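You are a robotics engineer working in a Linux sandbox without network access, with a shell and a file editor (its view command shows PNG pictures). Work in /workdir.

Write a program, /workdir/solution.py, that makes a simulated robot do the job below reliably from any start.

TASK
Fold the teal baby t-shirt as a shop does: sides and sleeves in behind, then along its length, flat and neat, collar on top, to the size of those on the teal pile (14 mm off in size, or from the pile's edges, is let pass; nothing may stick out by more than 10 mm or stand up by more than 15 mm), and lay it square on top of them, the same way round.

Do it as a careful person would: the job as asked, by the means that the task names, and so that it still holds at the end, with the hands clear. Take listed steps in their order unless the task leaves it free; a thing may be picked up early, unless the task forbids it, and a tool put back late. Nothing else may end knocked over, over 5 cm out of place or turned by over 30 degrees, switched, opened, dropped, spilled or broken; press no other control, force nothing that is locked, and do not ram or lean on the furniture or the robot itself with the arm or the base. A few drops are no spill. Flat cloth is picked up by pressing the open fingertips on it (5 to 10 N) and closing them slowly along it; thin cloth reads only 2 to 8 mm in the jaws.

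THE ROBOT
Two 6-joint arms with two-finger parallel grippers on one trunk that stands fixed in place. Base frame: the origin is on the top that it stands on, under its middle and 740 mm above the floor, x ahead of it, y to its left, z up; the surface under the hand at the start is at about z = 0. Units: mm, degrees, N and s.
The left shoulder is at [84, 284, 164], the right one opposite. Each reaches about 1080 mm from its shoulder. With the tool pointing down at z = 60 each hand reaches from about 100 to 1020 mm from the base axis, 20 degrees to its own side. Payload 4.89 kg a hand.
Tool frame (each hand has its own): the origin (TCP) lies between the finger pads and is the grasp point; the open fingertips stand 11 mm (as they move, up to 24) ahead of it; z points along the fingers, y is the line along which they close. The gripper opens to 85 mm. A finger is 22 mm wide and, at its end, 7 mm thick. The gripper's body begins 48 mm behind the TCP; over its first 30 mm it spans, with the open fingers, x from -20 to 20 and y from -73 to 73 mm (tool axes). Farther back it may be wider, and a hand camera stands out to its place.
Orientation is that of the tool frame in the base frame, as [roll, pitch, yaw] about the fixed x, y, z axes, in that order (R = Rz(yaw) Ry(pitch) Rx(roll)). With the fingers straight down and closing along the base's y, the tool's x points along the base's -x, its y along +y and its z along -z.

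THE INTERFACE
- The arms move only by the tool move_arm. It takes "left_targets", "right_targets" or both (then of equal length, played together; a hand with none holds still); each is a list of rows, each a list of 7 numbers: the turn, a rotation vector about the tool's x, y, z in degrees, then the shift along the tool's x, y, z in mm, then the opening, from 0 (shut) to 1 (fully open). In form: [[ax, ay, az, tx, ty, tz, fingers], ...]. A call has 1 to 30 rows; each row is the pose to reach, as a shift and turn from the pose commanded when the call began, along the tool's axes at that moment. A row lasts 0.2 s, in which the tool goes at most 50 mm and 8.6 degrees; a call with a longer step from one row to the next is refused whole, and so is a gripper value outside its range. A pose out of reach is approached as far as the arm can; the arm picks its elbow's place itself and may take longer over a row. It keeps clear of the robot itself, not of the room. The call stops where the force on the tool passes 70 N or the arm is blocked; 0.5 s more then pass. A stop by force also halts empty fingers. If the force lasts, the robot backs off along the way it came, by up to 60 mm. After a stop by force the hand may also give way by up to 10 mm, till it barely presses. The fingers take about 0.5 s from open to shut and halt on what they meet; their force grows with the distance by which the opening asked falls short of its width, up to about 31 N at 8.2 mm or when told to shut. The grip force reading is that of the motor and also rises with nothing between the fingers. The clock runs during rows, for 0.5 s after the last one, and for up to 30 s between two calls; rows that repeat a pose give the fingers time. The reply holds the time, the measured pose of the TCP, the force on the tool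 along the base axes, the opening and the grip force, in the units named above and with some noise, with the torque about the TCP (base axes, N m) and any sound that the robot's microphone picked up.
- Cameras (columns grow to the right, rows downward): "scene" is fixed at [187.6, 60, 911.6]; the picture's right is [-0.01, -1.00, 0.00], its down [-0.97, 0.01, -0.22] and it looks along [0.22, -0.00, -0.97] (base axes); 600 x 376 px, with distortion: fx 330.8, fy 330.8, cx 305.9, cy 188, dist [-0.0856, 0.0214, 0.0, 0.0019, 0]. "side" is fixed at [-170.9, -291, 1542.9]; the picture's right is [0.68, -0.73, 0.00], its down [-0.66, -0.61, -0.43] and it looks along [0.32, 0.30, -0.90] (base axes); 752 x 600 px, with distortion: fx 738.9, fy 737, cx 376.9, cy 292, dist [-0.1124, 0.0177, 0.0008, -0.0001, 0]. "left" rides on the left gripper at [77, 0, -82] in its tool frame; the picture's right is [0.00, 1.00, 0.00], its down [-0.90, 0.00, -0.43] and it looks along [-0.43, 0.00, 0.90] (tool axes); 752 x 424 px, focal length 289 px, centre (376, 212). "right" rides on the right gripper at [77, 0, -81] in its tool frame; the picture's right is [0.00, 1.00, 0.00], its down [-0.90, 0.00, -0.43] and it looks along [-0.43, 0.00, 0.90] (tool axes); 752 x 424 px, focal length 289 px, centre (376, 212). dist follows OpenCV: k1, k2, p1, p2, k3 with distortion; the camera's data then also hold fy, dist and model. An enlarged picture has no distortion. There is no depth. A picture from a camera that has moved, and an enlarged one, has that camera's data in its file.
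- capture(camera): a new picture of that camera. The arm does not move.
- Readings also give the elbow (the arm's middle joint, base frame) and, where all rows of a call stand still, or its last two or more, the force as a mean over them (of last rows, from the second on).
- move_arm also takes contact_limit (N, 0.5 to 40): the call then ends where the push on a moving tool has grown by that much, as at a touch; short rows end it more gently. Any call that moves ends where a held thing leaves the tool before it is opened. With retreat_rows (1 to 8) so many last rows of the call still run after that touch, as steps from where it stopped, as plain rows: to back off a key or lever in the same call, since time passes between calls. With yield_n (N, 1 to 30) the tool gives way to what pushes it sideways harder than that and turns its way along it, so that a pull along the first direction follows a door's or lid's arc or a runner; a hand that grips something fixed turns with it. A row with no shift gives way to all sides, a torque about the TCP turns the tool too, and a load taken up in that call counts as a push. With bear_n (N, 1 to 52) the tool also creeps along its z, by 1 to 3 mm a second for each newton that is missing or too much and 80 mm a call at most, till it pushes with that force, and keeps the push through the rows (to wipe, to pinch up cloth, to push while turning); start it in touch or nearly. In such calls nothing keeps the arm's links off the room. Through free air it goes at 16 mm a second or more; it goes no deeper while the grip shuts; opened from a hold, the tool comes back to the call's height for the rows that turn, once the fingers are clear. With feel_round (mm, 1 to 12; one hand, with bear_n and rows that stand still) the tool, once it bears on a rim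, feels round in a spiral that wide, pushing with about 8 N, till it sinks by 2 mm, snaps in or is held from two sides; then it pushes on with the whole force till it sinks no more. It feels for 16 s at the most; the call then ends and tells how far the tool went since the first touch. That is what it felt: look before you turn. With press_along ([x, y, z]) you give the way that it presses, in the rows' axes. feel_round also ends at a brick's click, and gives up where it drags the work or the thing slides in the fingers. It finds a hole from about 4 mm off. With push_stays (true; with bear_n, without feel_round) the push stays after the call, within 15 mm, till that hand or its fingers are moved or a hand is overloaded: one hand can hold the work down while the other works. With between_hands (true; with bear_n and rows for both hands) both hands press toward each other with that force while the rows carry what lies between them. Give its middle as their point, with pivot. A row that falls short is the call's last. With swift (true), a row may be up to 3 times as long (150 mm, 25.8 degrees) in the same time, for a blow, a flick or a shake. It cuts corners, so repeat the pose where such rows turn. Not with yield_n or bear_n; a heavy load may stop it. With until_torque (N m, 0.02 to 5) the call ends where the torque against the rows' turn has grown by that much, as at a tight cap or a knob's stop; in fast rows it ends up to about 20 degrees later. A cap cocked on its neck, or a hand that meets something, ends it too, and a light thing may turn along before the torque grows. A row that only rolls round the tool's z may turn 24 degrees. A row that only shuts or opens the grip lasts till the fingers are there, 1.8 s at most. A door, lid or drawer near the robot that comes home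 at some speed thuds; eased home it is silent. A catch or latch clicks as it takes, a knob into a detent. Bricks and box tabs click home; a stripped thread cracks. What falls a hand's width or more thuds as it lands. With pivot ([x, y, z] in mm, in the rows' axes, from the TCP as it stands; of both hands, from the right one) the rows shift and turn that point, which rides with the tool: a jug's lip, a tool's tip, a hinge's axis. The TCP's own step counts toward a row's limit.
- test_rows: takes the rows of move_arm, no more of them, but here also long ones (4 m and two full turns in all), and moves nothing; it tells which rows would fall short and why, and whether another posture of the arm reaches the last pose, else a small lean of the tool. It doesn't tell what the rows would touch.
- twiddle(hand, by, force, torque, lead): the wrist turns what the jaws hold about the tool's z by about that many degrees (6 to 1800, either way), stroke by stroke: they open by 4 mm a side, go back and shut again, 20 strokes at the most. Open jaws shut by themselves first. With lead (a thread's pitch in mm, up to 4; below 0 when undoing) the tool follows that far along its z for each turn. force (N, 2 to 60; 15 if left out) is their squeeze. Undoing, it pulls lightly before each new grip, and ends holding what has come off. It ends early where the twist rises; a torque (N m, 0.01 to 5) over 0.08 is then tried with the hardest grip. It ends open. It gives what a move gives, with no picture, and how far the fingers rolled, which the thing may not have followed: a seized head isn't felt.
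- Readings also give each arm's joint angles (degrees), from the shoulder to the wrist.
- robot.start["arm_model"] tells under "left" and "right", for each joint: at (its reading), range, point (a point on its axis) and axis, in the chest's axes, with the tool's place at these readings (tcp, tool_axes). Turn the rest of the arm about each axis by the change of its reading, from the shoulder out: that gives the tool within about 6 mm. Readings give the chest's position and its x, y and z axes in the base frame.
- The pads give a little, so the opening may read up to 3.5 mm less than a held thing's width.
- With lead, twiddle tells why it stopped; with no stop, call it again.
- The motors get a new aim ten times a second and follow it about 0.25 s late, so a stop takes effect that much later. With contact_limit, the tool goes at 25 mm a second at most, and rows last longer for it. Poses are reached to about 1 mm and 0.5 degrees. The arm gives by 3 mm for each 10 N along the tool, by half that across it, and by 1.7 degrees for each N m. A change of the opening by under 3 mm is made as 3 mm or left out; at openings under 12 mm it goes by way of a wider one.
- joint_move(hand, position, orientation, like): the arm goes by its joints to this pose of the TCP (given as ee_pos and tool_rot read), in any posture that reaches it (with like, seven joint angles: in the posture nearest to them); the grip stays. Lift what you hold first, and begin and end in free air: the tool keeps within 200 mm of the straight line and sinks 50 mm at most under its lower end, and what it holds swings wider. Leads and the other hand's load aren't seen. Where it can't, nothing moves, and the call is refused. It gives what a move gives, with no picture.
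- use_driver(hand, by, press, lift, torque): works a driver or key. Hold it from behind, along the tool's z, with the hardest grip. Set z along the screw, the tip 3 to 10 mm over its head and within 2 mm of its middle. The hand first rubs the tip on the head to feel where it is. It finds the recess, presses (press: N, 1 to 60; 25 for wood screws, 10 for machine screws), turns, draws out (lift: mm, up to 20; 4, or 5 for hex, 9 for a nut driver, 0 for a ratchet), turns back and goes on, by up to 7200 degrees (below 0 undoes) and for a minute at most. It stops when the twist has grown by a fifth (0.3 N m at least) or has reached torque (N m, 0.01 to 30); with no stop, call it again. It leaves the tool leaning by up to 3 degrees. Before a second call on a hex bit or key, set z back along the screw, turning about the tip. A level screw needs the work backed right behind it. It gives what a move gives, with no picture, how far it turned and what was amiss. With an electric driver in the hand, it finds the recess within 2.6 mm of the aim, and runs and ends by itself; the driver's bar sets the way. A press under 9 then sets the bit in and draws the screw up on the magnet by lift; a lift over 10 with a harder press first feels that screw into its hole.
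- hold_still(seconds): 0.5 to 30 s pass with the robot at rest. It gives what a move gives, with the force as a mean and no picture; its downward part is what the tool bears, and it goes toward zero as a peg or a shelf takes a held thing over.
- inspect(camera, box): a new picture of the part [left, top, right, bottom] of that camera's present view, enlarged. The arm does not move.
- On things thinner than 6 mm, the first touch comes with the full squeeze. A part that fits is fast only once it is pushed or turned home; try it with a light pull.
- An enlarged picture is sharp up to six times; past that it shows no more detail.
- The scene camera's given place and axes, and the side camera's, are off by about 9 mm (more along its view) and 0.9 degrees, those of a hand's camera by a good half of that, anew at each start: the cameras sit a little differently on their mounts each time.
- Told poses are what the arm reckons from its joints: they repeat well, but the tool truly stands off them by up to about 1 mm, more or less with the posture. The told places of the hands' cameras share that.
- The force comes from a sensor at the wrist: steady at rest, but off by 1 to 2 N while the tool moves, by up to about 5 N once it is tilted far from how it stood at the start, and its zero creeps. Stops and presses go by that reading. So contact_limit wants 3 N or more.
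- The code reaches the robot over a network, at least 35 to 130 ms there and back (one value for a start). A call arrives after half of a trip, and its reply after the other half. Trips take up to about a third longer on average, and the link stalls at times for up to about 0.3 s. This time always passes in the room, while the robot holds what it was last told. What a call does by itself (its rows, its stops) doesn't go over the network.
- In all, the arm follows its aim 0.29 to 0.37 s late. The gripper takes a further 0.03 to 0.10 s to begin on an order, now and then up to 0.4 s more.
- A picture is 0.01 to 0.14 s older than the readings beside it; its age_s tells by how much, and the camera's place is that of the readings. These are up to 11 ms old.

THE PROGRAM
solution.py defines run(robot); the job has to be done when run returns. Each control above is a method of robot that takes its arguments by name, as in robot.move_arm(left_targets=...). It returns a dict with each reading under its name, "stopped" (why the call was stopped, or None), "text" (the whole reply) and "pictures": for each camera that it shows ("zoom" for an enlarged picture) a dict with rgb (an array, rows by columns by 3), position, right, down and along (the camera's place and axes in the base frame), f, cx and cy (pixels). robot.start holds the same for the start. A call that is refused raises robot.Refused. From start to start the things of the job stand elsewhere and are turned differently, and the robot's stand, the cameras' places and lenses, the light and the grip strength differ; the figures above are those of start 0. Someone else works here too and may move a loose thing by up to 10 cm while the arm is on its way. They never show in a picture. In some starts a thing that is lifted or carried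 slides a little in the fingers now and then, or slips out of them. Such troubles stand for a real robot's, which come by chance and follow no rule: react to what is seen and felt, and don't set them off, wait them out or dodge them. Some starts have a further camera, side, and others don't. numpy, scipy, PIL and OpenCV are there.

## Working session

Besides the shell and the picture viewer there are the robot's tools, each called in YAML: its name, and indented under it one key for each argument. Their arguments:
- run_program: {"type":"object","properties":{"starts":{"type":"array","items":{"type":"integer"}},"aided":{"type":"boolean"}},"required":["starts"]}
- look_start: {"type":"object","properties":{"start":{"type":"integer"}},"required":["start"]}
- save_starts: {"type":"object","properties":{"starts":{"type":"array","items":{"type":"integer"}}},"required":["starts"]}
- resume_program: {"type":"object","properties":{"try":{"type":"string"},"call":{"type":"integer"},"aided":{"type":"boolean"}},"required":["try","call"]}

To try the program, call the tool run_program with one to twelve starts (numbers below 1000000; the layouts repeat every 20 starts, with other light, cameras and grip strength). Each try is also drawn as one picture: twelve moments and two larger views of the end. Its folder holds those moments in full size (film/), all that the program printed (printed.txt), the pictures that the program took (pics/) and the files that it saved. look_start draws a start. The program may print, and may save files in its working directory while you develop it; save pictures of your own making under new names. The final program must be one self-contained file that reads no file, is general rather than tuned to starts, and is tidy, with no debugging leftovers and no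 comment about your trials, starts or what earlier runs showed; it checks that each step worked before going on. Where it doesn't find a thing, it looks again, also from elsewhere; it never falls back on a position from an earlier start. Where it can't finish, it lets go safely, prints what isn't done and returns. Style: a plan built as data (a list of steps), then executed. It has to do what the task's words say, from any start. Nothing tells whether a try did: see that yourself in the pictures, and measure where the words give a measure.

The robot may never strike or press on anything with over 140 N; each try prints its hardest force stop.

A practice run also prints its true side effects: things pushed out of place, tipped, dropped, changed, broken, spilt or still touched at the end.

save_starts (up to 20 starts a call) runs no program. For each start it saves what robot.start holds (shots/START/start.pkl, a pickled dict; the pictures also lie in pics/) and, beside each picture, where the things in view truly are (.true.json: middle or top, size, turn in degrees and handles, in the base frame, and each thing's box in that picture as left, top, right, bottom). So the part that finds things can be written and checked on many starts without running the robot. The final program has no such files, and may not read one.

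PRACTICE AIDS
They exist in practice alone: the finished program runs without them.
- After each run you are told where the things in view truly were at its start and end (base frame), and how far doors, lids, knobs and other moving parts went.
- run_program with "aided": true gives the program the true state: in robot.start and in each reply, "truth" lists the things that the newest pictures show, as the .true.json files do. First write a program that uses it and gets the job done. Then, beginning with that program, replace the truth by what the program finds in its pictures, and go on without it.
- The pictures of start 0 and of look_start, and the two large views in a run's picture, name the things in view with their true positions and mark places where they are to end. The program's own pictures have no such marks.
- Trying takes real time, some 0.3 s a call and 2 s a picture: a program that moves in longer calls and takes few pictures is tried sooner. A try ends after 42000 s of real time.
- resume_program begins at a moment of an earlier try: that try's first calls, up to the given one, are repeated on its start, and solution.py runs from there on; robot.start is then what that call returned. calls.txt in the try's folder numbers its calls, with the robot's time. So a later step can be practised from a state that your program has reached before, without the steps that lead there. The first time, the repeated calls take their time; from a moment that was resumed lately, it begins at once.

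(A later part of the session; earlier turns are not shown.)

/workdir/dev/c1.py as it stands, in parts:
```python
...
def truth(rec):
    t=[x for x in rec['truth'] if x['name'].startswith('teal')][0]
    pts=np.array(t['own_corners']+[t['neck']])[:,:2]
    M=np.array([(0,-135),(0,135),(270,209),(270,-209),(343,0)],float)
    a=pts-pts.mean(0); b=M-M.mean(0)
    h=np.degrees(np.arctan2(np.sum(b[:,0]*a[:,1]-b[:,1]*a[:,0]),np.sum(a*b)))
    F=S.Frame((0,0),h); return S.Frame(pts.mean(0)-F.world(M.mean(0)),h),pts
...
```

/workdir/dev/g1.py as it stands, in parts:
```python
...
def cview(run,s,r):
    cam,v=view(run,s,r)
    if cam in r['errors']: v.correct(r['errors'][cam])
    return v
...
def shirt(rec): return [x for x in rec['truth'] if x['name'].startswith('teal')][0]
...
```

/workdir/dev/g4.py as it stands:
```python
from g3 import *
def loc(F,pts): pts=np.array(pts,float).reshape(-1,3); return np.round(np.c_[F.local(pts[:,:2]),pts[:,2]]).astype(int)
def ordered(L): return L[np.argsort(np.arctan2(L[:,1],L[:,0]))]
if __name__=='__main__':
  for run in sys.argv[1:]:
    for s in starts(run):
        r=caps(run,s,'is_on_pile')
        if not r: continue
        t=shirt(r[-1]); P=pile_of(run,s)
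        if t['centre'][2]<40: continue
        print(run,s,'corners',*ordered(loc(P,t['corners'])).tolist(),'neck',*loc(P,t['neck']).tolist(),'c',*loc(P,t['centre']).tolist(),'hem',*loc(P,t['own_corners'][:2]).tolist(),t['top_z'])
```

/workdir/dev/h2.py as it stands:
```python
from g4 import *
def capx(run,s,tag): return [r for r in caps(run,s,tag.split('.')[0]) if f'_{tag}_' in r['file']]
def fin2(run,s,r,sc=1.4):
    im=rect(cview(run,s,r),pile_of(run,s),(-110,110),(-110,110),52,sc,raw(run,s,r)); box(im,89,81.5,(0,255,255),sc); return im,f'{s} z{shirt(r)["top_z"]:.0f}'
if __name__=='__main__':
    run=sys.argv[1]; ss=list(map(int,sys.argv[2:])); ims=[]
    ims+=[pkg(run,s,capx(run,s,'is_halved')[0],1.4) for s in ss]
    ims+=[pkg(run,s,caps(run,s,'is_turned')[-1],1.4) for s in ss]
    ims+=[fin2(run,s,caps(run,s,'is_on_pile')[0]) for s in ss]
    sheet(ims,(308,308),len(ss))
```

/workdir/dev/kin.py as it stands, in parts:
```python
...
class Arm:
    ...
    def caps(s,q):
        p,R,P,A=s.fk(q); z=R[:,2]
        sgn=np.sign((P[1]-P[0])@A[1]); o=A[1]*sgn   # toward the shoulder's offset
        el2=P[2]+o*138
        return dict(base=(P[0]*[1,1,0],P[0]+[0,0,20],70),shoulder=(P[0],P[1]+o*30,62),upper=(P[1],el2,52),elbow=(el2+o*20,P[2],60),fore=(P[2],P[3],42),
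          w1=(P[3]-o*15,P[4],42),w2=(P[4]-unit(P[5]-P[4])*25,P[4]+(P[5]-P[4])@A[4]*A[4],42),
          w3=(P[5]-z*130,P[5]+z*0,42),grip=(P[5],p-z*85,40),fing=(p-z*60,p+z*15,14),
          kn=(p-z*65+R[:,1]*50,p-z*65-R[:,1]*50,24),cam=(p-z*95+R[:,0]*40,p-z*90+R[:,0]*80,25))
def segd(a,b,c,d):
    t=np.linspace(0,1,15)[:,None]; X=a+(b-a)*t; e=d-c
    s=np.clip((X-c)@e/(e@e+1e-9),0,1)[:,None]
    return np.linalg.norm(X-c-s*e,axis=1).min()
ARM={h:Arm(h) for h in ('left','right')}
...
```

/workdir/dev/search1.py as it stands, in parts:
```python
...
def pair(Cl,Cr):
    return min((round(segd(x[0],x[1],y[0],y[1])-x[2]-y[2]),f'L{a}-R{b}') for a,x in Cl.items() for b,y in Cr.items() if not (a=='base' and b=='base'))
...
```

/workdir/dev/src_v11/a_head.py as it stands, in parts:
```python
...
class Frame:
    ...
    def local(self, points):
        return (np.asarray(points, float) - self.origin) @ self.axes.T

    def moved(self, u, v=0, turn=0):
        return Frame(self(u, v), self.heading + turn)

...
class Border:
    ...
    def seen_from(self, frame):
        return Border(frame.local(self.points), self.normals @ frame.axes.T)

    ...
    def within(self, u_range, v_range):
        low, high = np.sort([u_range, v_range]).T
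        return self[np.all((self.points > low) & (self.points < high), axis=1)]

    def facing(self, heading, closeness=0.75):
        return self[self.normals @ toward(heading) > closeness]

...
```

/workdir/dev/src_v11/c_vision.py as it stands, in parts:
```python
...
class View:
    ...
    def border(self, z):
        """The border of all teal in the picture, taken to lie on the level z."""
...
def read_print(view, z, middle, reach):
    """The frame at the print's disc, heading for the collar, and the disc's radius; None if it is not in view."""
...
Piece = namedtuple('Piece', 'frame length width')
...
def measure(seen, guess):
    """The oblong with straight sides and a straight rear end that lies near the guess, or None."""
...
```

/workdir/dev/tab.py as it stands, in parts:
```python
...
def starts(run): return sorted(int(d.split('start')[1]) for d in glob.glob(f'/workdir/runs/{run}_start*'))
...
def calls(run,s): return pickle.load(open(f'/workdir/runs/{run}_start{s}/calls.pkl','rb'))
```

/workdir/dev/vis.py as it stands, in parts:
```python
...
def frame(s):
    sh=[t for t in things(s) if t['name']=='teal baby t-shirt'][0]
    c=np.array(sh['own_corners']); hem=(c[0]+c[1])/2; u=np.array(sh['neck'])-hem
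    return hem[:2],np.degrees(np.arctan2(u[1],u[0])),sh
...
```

View /workdir/view/a.png

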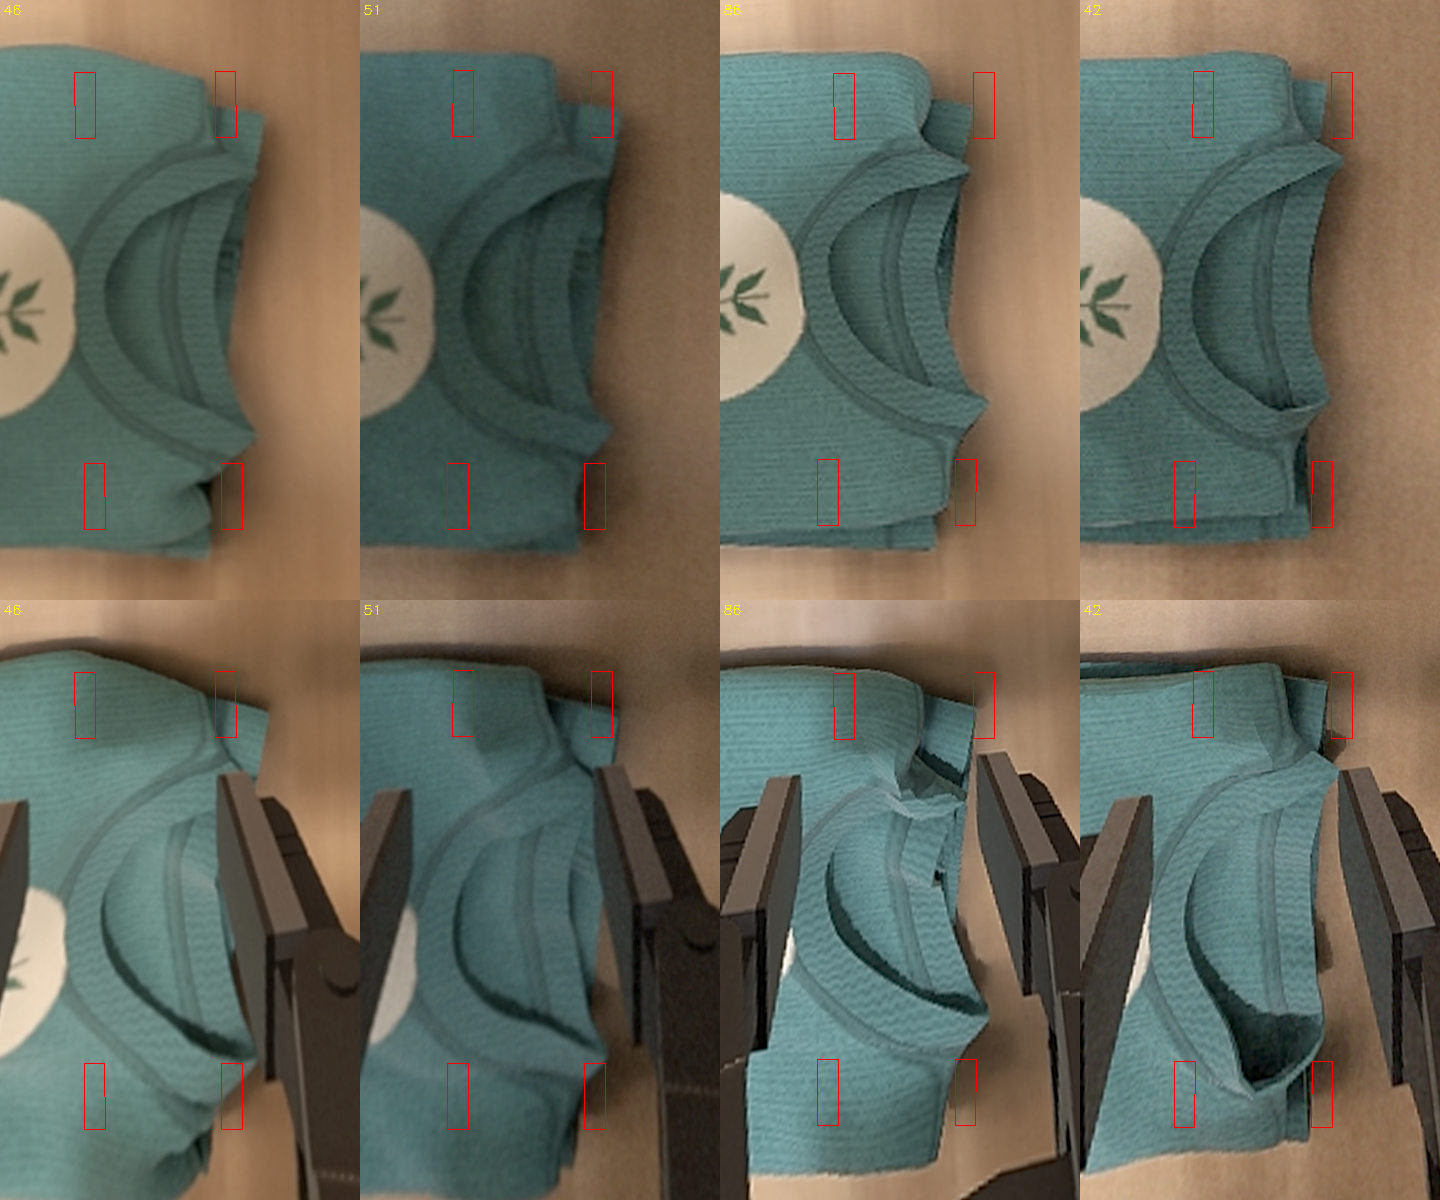

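```bash
cd /workdir/dev; export OMP_NUM_THREADS=1; cat > h5.py <<'E'
from h2 import *
def pf(run,s,r,floor):
    v=cview(run,s,r); t=shirt(r); F=S.read_print(v,floor+20,np.array(t['centre'][:2]),100)
    pc=F and S.measure(v.border(floor+14),S.Piece(F[0].moved(4),170,160))
    return pc and pc.frame
def shear(run,s):
    r=caps(run,s,'side_is_in')[-1]; T,_=truth(caps(run,s,'true_cam')[-1]); seen=cview(run,s,r).border(5)
    st=S.measure(seen,S.Piece(T.moved(177),355,152)); b=seen.seen_from(st.frame); t=shirt(r)
    mid=lambda u:np.mean([np.median(b.facing(90*sd).within((u-18,u+18),(sd*40,sd*110)).points[:,1]) for sd in (1,-1)])
    n0=st.frame.local(t['neck'][:2])[1]-mid(130); h0=st.frame.local(np.array(t['own_corners'])[:2,:2])[:,1].mean()-mid(-158)
    out=[mid(130)-mid(-158),mid(0)]
    for rs,i,fl in ((capx(run,s,'is_halved'),0,0),(caps(run,s,'is_turned'),0,0),(caps(run,s,'is_on_pile'),0,40)):
        f=rs and pf(run,s,rs[i],fl)
        if not f: out.append(np.nan); continue
        t=shirt(rs[i]); out.append((f.local(t['neck'][:2])[1]+n0)-(f.local(np.array(t['own_corners'])[:2,:2])[:,1].mean()+h0))
    return out
if __name__=='__main__':
  for run in sys.argv[1:]:
    A=[]
    for s in starts(run):
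        o=shear(run,s); A.append(o); print(run,'%3d'%s,np.round(o).tolist())
    print(np.nanmedian(A,0).round(1),np.nanstd(A,0).round(1))
E
python h5.py 011 012
```

```text
011   0 [-1.0, 0.0, 7.0, 11.0, 7.0]
011   2 [-0.0, 0.0, 2.0, 5.0, 4.0]
011   3 [-1.0, 0.0, -1.0, 3.0, 4.0]
011   4 [-1.0, 0.0, -2.0, 2.0, 4.0]
011   6 [-1.0, 0.0, -2.0, 3.0, 2.0]
011   7 [0.0, 1.0, -1.0, 2.0, 2.0]
011   8 [0.0, -0.0, -1.0, 4.0, nan]
011  11 [-0.0, 0.0, 1.0, 10.0, nan]
011  13 [-0.0, 0.0, 5.0, 10.0, 9.0]
011  15 [-1.0, 0.0, 2.0, 11.0, 13.0]
011  16 [-2.0, 0.0, 5.0, 10.0, nan]
011  18 [-0.0, 0.0, -3.0, 3.0, 6.0]
[-0.5  0.3 -0.   4.6  4.2] [0.4 0.2 3.  3.7 3.4]
012  42 [-1.0, 0.0, 5.0, 6.0, 13.0]
012  46 [-2.0, 0.0, 4.0, 13.0, 50.0]
012  51 [-2.0, 0.0, 8.0, 10.0, 15.0]
012  56 [-1.0, -0.0, 8.0, 12.0, 10.0]
012  62 [-2.0, 1.0, 9.0, 12.0, 9.0]
012  66 [-2.0, -0.0, 0.0, 9.0, 10.0]
012  71 [-1.0, 0.0, 9.0, 11.0, 16.0]
012  76 [-2.0, -0.0, 4.0, 7.0, 7.0]
012  82 [-2.0, 0.0, 2.0, 6.0, 8.0]
012  86 [-1.0, 0.0, 9.0, 13.0, 17.0]
012  91 [-1.0, 0.0, 1.0, 4.0, 9.0]
012  96 [-0.0, 0.0, 4.0, 1.0, 6.0]
[-1.5  0.1  4.9  9.3  9.9] [ 0.6  0.2  3.   3.9 11.3]
```

```bash
cd /workdir/dev; export OMP_NUM_THREADS=1; grep -n "def caps" -A22 kin.py; grep -n "def pair" -A12 search1.py; python - <<'E'
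from kin import *
from search1 import pair
from tab import calls,starts
def own(h,q):
    C=ARM[h].caps(q); return sorted((round(segd(C[a][0],C[a][1],C[b][0],C[b][1])-C[a][2]-C[b][2]),a+'-'+b) for a in ('w2','w3','grip','fing','kn','cam') for b in ('base','shoulder','upper'))[:3]
for run in ('008','009','010','011','012'):
  lo={}
  for s in starts(run):
    for i,c in enumerate(calls(run,s)):
        if c[0]!='move_arm': continue
        t=c[3].get('text',''); Q={h:np.array(c[3][h+'_joint angles'])[[0,1,3,4,5,6]] for h in ARM}
        if "meet the robot" in t or 'other arm' in t: print(run,s,i+1,c[1],own('right',Q['right']),pair(*[ARM[h].caps(Q[h]) for h in ('left','right')]),'OTHER' if 'other arm' in t else '')
        elif not c[2].get('bear_n'):
            for v,k in own('right',Q['right'])+[pair(*[ARM[h].caps(Q[h]) for h in ('left','right')])]:
                if v<lo.get(k,(60,))[0]: lo[k]=(v,s,i+1)
  print(run,'lowest without complaint',lo)
E
```

```text
30:    def caps(s,q):
31-        p,R,P,A=s.fk(q); z=R[:,2]
32-        sgn=np.sign((P[1]-P[0])@A[1]); o=A[1]*sgn   # toward the shoulder's offset
33-        el2=P[2]+o*138
34-        return dict(base=(P[0]*[1,1,0],P[0]+[0,0,20],70),shoulder=(P[0],P[1]+o*30,62),upper=(P[1],el2,52),elbow=(el2+o*20,P[2],60),fore=(P[2],P[3],42),
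35-          w1=(P[3]-o*15,P[4],42),w2=(P[4]-unit(P[5]-P[4])*25,P[4]+(P[5]-P[4])@A[4]*A[4],42),
36-          w3=(P[5]-z*130,P[5]+z*0,42),grip=(P[5],p-z*85,40),fing=(p-z*60,p+z*15,14),
37-          kn=(p-z*65+R[:,1]*50,p-z*65-R[:,1]*50,24),cam=(p-z*95+R[:,0]*40,p-z*90+R[:,0]*80,25))
38-def segd(a,b,c,d):
39-    t=np.linspace(0,1,15)[:,None]; X=a+(b-a)*t; e=d-c
40-    s=np.clip((X-c)@e/(e@e+1e-9),0,1)[:,None]
41-    return np.linalg.norm(X-c-s*e,axis=1).min()
42-ARM={h:Arm(h) for h in ('left','right')}
43-POLE=(np.array([-20,0,0.]),np.array([-20,0,900.]),25); CH=(np.array([-30,0,150.]),np.array([50,0,150.]),32)
44-def clear(poses,q0=None):
45-    Q={};C={}
46-    for h,(p,R) in poses.items():
47-        q,ok=ARM[h].ik(np.asarray(p,float),R,None if q0 is None else q0[h])
48-        if not ok: return (-999,h+' unreachable'),None
49-        Q[h]=q; C[h]=ARM[h].caps(q)
50-    res=[]
51-    if len(C)==2:
52-        for a,x in C['left'].items():
21:def pair(Cl,Cr):
22-    return min((round(segd(x[0],x[1],y[0],y[1])-x[2]-y[2]),f'L{a}-R{b}') for a,x in Cl.items() for b,y in Cr.items() if not (a=='base' and b=='base'))
23-def best(seqs):
24-    """seqs: two lists of (point, phi, lean, leandir); try both hand assignments and flips"""
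25-    out=[]
26-    for hands in (('left','right'),('right','left')):
27-        opts=[]
28-        for h,sq in zip(hands,seqs):
29-            o=[]
30-            for fl in (0,180):
31-                r=[solo(h,*tip(p,down(phi+fl,ln,ld),20)[:2]) for p,phi,ln,ld in sq]
32-                m=min(x[0] for x in r)
33-                if m[0]>0: o.append((fl,m,[x[1] for x in r]))
008 20 49 halve.fold [(266, 'w2-upper'), (369, 'w3-upper'), (399, 'w2-shoulder')] (24, 'Lkn-Rkn') OTHER
008 20 59 halve.fold [(267, 'w2-upper'), (368, 'w3-upper'), (404, 'w2-shoulder')] (15, 'Lkn-Rkn') OTHER
008 20 60 let_go [(267, 'w2-upper'), (367, 'w3-upper'), (402, 'w2-shoulder')] (16, 'Lkn-Rkn') OTHER
008 20 69 halve.fold [(265, 'w2-upper'), (363, 'w3-upper'), (395, 'w2-shoulder')] (12, 'Lkn-Rkn') OTHER
008 21 49 halve.fold [(266, 'w2-upper'), (371, 'w3-upper'), (397, 'w2-shoulder')] (28, 'Lgrip-Rgrip') OTHER
008 21 50 let_go [(265, 'w2-upper'), (371, 'w3-upper'), (395, 'w2-shoulder')] (30, 'Lgrip-Rgrip') OTHER
008 21 60 halve.fold [(266, 'w2-upper'), (373, 'w3-upper'), (400, 'cam-upper')] (28, 'Lkn-Rkn') OTHER
008 21 61 let_go [(266, 'w2-upper'), (372, 'w3-upper'), (398, 'w2-shoulder')] (29, 'Lkn-Rkn') OTHER
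008 21 71 halve.fold [(264, 'w2-upper'), (369, 'w3-upper'), (391, 'w2-shoulder')] (26, 'Lkn-Rkn') OTHER
008 23 49 halve.fold [(267, 'w2-upper'), (369, 'w3-upper'), (402, 'w2-shoulder')] (22, 'Lkn-Rkn') OTHER
008 23 60 halve.fold [(268, 'w2-upper'), (372, 'w3-upper'), (408, 'w2-shoulder')] (21, 'Lkn-Rkn') OTHER
008 23 61 let_go [(268, 'w2-upper'), (372, 'w3-upper'), (407, 'w2-shoulder')] (23, 'Lkn-Rkn') OTHER
008 23 71 halve.fold [(267, 'w2-upper'), (371, 'w3-upper'), (402, 'w2-shoulder')] (24, 'Lkn-Rkn') OTHER
008 23 72 let_go [(266, 'w2-upper'), (371, 'w3-upper'), (400, 'w2-shoulder')] (26, 'Lkn-Rkn') OTHER
008 24 49 halve.fold [(257, 'w2-upper'), (366, 'w2-shoulder'), (367, 'w2-base')] (27, 'Lgrip-Rgrip') OTHER
008 24 50 let_go [(256, 'w2-upper'), (364, 'w2-shoulder'), (365, 'w2-base')] (28, 'Lgrip-Rgrip') OTHER
008 25 48 halve.fold [(266, 'w2-upper'), (369, 'w3-upper'), (398, 'w2-shoulder')] (23, 'Lkn-Rkn') OTHER
008 25 49 halve.fold [(265, 'w2-upper'), (368, 'w3-upper'), (397, 'w2-shoulder')] (23, 'Lkn-Rkn') OTHER
008 25 51 is_halved.find_package [(266, 'w2-upper'), (374, 'w3-upper'), (392, 'cam-upper')] (27, 'Lkn-Rkn') OTHER
008 25 52 let_go [(266, 'w2-upper'), (374, 'w3-upper'), (392, 'cam-upper')] (27, 'Lkn-Rkn') OTHER
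008 25 62 halve.fold [(264, 'w2-upper'), (367, 'w3-upper'), (391, 'w2-shoulder')] (25, 'Lkn-Rkn') OTHER
008 29 49 halve.fold [(265, 'w2-upper'), (368, 'w3-upper'), (393, 'w2-shoulder')] (23, 'Lkn-Rkn') OTHER
008 29 59 halve.fold [(267, 'w2-upper'), (369, 'w3-upper'), (403, 'w2-shoulder')] (18, 'Lkn-Rkn') OTHER
008 29 60 halve.fold [(267, 'w2-upper'), (369, 'w3-upper'), (402, 'w2-shoulder')] (19, 'Lkn-Rkn') OTHER
008 29 70 halve.fold [(264, 'w2-upper'), (367, 'w3-upper'), (393, 'w2-shoulder')] (20, 'Lkn-Rkn') OTHER
008 29 71 halve.fold [(265, 'w2-upper'), (367, 'w3-upper'), (393, 'w2-shoulder')] (21, 'Lkn-Rkn') OTHER
008 30 50 halve.fold [(266, 'w2-upper'), (372, 'w3-upper'), (398, 'w2-shoulder')] (28, 'Lgrip-Rgrip') OTHER
008 30 51 let_go [(266, 'w2-upper'), (372, 'w3-upper'), (398, 'w2-shoulder')] (30, 'Lgrip-Rgrip') OTHER
008 30 61 halve.fold [(267, 'w2-upper'), (371, 'w3-upper'), (401, 'w2-shoulder')] (26, 'Lkn-Rkn') OTHER
008 30 62 let_go [(267, 'w2-upper'), (372, 'w3-upper'), (404, 'w2-shoulder')] (26, 'Lkn-Rkn') OTHER
008 30 63 is_halved.find_package [(264, 'w2-upper'), (374, 'w3-upper'), (388, 'cam-upper')] (20, 'Lw3-Rw2') OTHER
008 31 50 halve.fold [(266, 'w2-upper'), (369, 'w3-upper'), (400, 'w2-shoulder')] (23, 'Lkn-Rkn') OTHER
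008 31 61 halve.fold [(266, 'w2-upper'), (369, 'w3-upper'), (397, 'w2-shoulder')] (24, 'Lkn-Rkn') OTHER
008 31 72 halve.fold [(267, 'w2-upper'), (376, 'w3-upper'), (396, 'cam-upper')] (28, 'Lgrip-Rgrip') OTHER
008 31 73 let_go [(267, 'w2-upper'), (376, 'w3-upper'), (395, 'cam-upper')] (29, 'Lgrip-Rgrip') OTHER
008 32 49 halve.fold [(266, 'w2-upper'), (369, 'w3-upper'), (400, 'w2-shoulder')] (23, 'Lkn-Rkn') OTHER
008 32 60 halve.fold [(265, 'w2-upper'), (368, 'w3-upper'), (396, 'w2-shoulder')] (23, 'Lkn-Rkn') OTHER
008 32 71 halve.fold [(265, 'w2-upper'), (369, 'w3-upper'), (396, 'w2-shoulder')] (23, 'Lkn-Rkn') OTHER
008 34 49 halve.fold [(267, 'w2-upper'), (365, 'w3-upper'), (402, 'w2-shoulder')] (12, 'Lkn-Rkn') OTHER
008 34 50 let_go [(267, 'w2-upper'), (367, 'w3-upper'), (404, 'w2-shoulder')] (12, 'Lkn-Rkn') OTHER
008 34 51 is_halved.find_package [(268, 'w2-upper'), (368, 'w3-upper'), (406, 'w2-shoulder')] (12, 'Lkn-Rkn') OTHER
008 34 52 let_go [(268, 'w2-upper'), (369, 'w3-upper'), (409, 'w2-shoulder')] (12, 'Lkn-Rkn') OTHER
008 34 53 is_halved.find_package [(255, 'w2-upper'), (363, 'w2-shoulder'), (366, 'w2-base')] (19, 'Lw3-Rw2') OTHER
008 37 49 halve.fold [(266, 'w2-upper'), (371, 'w3-upper'), (399, 'w2-shoulder')] (26, 'Lkn-Rkn') OTHER
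008 37 50 let_go [(266, 'w2-upper'), (371, 'w3-upper'), (397, 'w2-shoulder')] (27, 'Lkn-Rkn') OTHER
008 37 60 halve.fold [(265, 'w2-upper'), (368, 'w3-upper'), (394, 'w2-shoulder')] (26, 'Lkn-Rkn') OTHER
008 37 71 halve.fold [(267, 'w2-upper'), (374, 'w3-upper'), (400, 'w2-shoulder')] (29, 'Lgrip-Rgrip') OTHER
008 37 72 let_go [(266, 'w2-upper'), (373, 'w3-upper'), (399, 'w2-shoulder')] (30, 'Lgrip-Rgrip') OTHER
008 39 50 halve.fold [(268, 'w2-upper'), (372, 'w3-upper'), (405, 'w2-shoulder')] (24, 'Lkn-Rkn') OTHER
008 39 51 let_go [(267, 'w2-upper'), (371, 'w3-upper'), (403, 'w2-shoulder')] (25, 'Lkn-Rkn') OTHER
008 39 60 halve.fold [(267, 'w2-upper'), (371, 'w3-upper'), (404, 'w2-shoulder')] (22, 'Lkn-Rkn') OTHER
008 39 61 halve.fold [(267, 'w2-upper'), (371, 'w3-upper'), (404, 'w2-shoulder')] (22, 'Lkn-Rkn') OTHER
008 39 72 halve.fold [(266, 'w2-upper'), (369, 'w3-upper'), (399, 'w2-shoulder')] (23, 'Lkn-Rkn') OTHER
008 lowest without complaint {'Lw2-Rw3': (41, 30, 15), 'Lshoulder-Rkn': (29, 23, 22), 'Lshoulder-Rw3': (32, 25, 25), 'Lcam-Rcam': (11, 23, 29), 'Lkn-Rkn': (10, 34, 46), 'Lw3-Rw3': (30, 34, 54), 'Lupper-Rw3': (30, 25, 39), 'Lw2-Rw2': (27, 30, 64)}
009 lowest without complaint {'Lw2-Rw3': (42, 23, 15), 'Lshoulder-Rkn': (27, 31, 22), 'Lshoulder-Rw3': (33, 20, 25), 'Lcam-Rcam': (7, 23, 30), 'Lkn-Rkn': (26, 21, 49), 'Lw3-Rw3': (33, 25, 49), 'Lw2-Rw2': (38, 30, 69), 'Lgrip-Rw3': (53, 30, 74)}
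010 20 56 _turn._side [(144, 'kn-shoulder'), (155, 'kn-upper'), (166, 'cam-base')] (369, 'Lfing-Rfing') 
010 21 55 _turn._side [(145, 'kn-shoulder'), (155, 'kn-upper'), (167, 'cam-base')] (374, 'Lfing-Rfing') 
010 23 55 _turn._side [(144, 'kn-shoulder'), (154, 'kn-upper'), (166, 'cam-base')] (370, 'Lfing-Rfing') 
010 24 55 _turn._side [(146, 'kn-shoulder'), (156, 'kn-upper'), (167, 'cam-base')] (372, 'Lfing-Rfing') 
010 25 55 _turn._side [(144, 'kn-shoulder'), (154, 'kn-upper'), (165, 'cam-base')] (370, 'Lfing-Rfing') 
010 29 55 _turn._side [(145, 'kn-shoulder'), (155, 'kn-upper'), (166, 'cam-base')] (365, 'Lfing-Rfing') 
010 30 56 _turn._side [(145, 'kn-shoulder'), (155, 'kn-upper'), (167, 'cam-base')] (367, 'Lfing-Rfing') 
010 31 56 _turn._side [(144, 'kn-shoulder'), (155, 'kn-upper'), (166, 'cam-base')] (370, 'Lelbow-Relbow') 
010 32 55 _turn._side [(145, 'kn-shoulder'), (155, 'kn-upper'), (167, 'cam-base')] (374, 'Lfing-Rfing') 
010 34 55 _turn._side [(145, 'kn-shoulder'), (155, 'kn-upper'), (167, 'cam-base')] (371, 'Lfing-Rfing') 
010 37 55 _turn._side [(145, 'kn-shoulder'), (155, 'kn-upper'), (167, 'cam-base')] (373, 'Lfing-Rfing') 
010 39 55 _turn._side [(143, 'kn-shoulder'), (154, 'kn-upper'), (166, 'cam-base')] (371, 'Lfing-Rfing') 
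010 lowest without complaint {'Lw2-Rw3': (42, 30, 71), 'Lshoulder-Rkn': (27, 25, 22), 'Lshoulder-Rw3': (34, 20, 26), 'Lcam-Rcam': (4, 20, 30), 'Lkn-Rkn': (26, 23, 52), 'Lw3-Rw3': (33, 21, 51), 'Lw2-Rw2': (41, 39, 70), 'Lw3-Rw1': (59, 21, 93)}
011 11 95 lay_on_pile.lay [(23, 'fing-shoulder'), (33, 'fing-upper'), (79, 'fing-base')] (67, 'Lgrip-Rw3') 
011 11 96 _let2.let_go [(21, 'fing-shoulder'), (32, 'fing-upper'), (77, 'fing-base')] (67, 'Lgrip-Rw3') 
011 lowest without complaint {'Lw2-Rw3': (40, 15, 14), 'Lshoulder-Rkn': (29, 4, 23), 'Lshoulder-Rw3': (31, 6, 25), 'Lcam-Rcam': (4, 0, 30), 'Lkn-Rkn': (32, 0, 51), 'Lw3-Rw3': (36, 2, 59), 'Lw2-Rw2': (19, 6, 106), 'kn-shoulder': (52, 0, 88), 'w2-upper': (51, 8, 29), 'w2-shoulder': (54, 8, 29), 'Lgrip-Rw3': (58, 13, 94), 'Lw3-Rw2': (18, 6, 102), 'Lkn-Rshoulder': (52, 6, 97)}
012 46 92 lay_on_pile.lift [(91, 'kn-shoulder'), (99, 'w2-upper'), (103, 'kn-base')] (17, 'Lkn-Rshoulder') OTHER
012 51 85 flatten.pat [(19, 'kn-shoulder'), (30, 'kn-upper'), (55, 'grip-shoulder')] (52, 'Lgrip-Rgrip') 
012 51 86 flatten.pat [(19, 'kn-shoulder'), (30, 'kn-upper'), (55, 'grip-shoulder')] (54, 'Lgrip-Rgrip') 
012 51 93 _let2.let_go [(22, 'kn-shoulder'), (32, 'kn-upper'), (59, 'grip-shoulder')] (65, 'Lgrip-Rgrip') 
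012 51 96 flatten.pat [(19, 'kn-shoulder'), (30, 'kn-upper'), (55, 'grip-shoulder')] (51, 'Lgrip-Rgrip') 
012 51 97 flatten.pat [(19, 'kn-shoulder'), (30, 'kn-upper'), (55, 'grip-shoulder')] (51, 'Lgrip-Rgrip') 
012 51 104 _let2.let_go [(23, 'kn-shoulder'), (34, 'kn-upper'), (60, 'grip-shoulder')] (65, 'Lgrip-Rgrip') 
012 51 107 flatten.pat [(21, 'kn-shoulder'), (31, 'kn-upper'), (57, 'grip-shoulder')] (48, 'Lgrip-Rgrip') 
012 51 108 _let2.let_go [(19, 'kn-shoulder'), (29, 'kn-upper'), (50, 'fing-shoulder')] (103, 'Lkn-Rshoulder') 
012 71 85 flatten.pat [(21, 'kn-shoulder'), (32, 'kn-upper'), (57, 'grip-shoulder')] (52, 'Lgrip-Rgrip') 
012 71 86 flatten.pat [(21, 'kn-shoulder'), (32, 'kn-upper'), (57, 'grip-shoulder')] (53, 'Lgrip-Rgrip') 
012 71 93 _let2.let_go [(17, 'kn-shoulder'), (27, 'kn-upper'), (50, 'fing-shoulder')] (101, 'Lkn-Rshoulder') 
012 71 96 flatten.pat [(21, 'kn-shoulder'), (32, 'kn-upper'), (57, 'grip-shoulder')] (52, 'Lgrip-Rgrip') 
012 71 97 flatten.pat [(20, 'kn-shoulder'), (31, 'kn-upper'), (56, 'grip-shoulder')] (53, 'Lgrip-Rgrip') 
012 71 104 _let2.let_go [(25, 'kn-shoulder'), (36, 'kn-upper'), (62, 'grip-shoulder')] (68, 'Lgrip-Rgrip') 
012 71 107 flatten.pat [(21, 'kn-shoulder'), (32, 'kn-upper'), (57, 'grip-shoulder')] (49, 'Lgrip-Rgrip') 
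012 71 108 flatten.pat [(20, 'kn-shoulder'), (31, 'kn-upper'), (56, 'grip-shoulder')] (50, 'Lgrip-Rgrip') 
012 71 115 _let2.let_go [(20, 'kn-shoulder'), (30, 'kn-upper'), (57, 'grip-shoulder')] (63, 'Lgrip-Rgrip') 
012 91 86 flatten.pat [(21, 'kn-shoulder'), (31, 'kn-upper'), (57, 'grip-shoulder')] (58, 'Lgrip-Rgrip') 
012 91 87 flatten.pat [(21, 'kn-shoulder'), (32, 'kn-upper'), (57, 'grip-shoulder')] (57, 'Lgrip-Rgrip') 
012 lowest without complaint {'Lw2-Rw3': (41, 42, 14), 'Lshoulder-Rkn': (29, 71, 22), 'Lshoulder-Rw3': (32, 96, 25), 'Lcam-Rcam': (4, 62, 30), 'w2-upper': (46, 91, 30), 'w2-shoulder': (49, 91, 30), 'Lkn-Rkn': (31, 71, 49), 'Lw3-Rw3': (36, 46, 48), 'Lgrip-Rgrip': (58, 42, 63), 'Lw2-Rw2': (44, 66, 69), 'Lgrip-Rw3': (49, 42, 76), 'Lw2-Rw1': (50, 62, 86), 'Lkn-Rshoulder': (10, 86, 89), 'Lw3-Rw2': (24, 46, 86), 'kn-shoulder': (14, 91, 93), 'kn-upper': (25, 51, 103), 'grip-shoulder': (46, 51, 103), 'Lupper-Rw3': (18, 56, 39), 'Lw3-Rw1': (58, 82, 85)}
```

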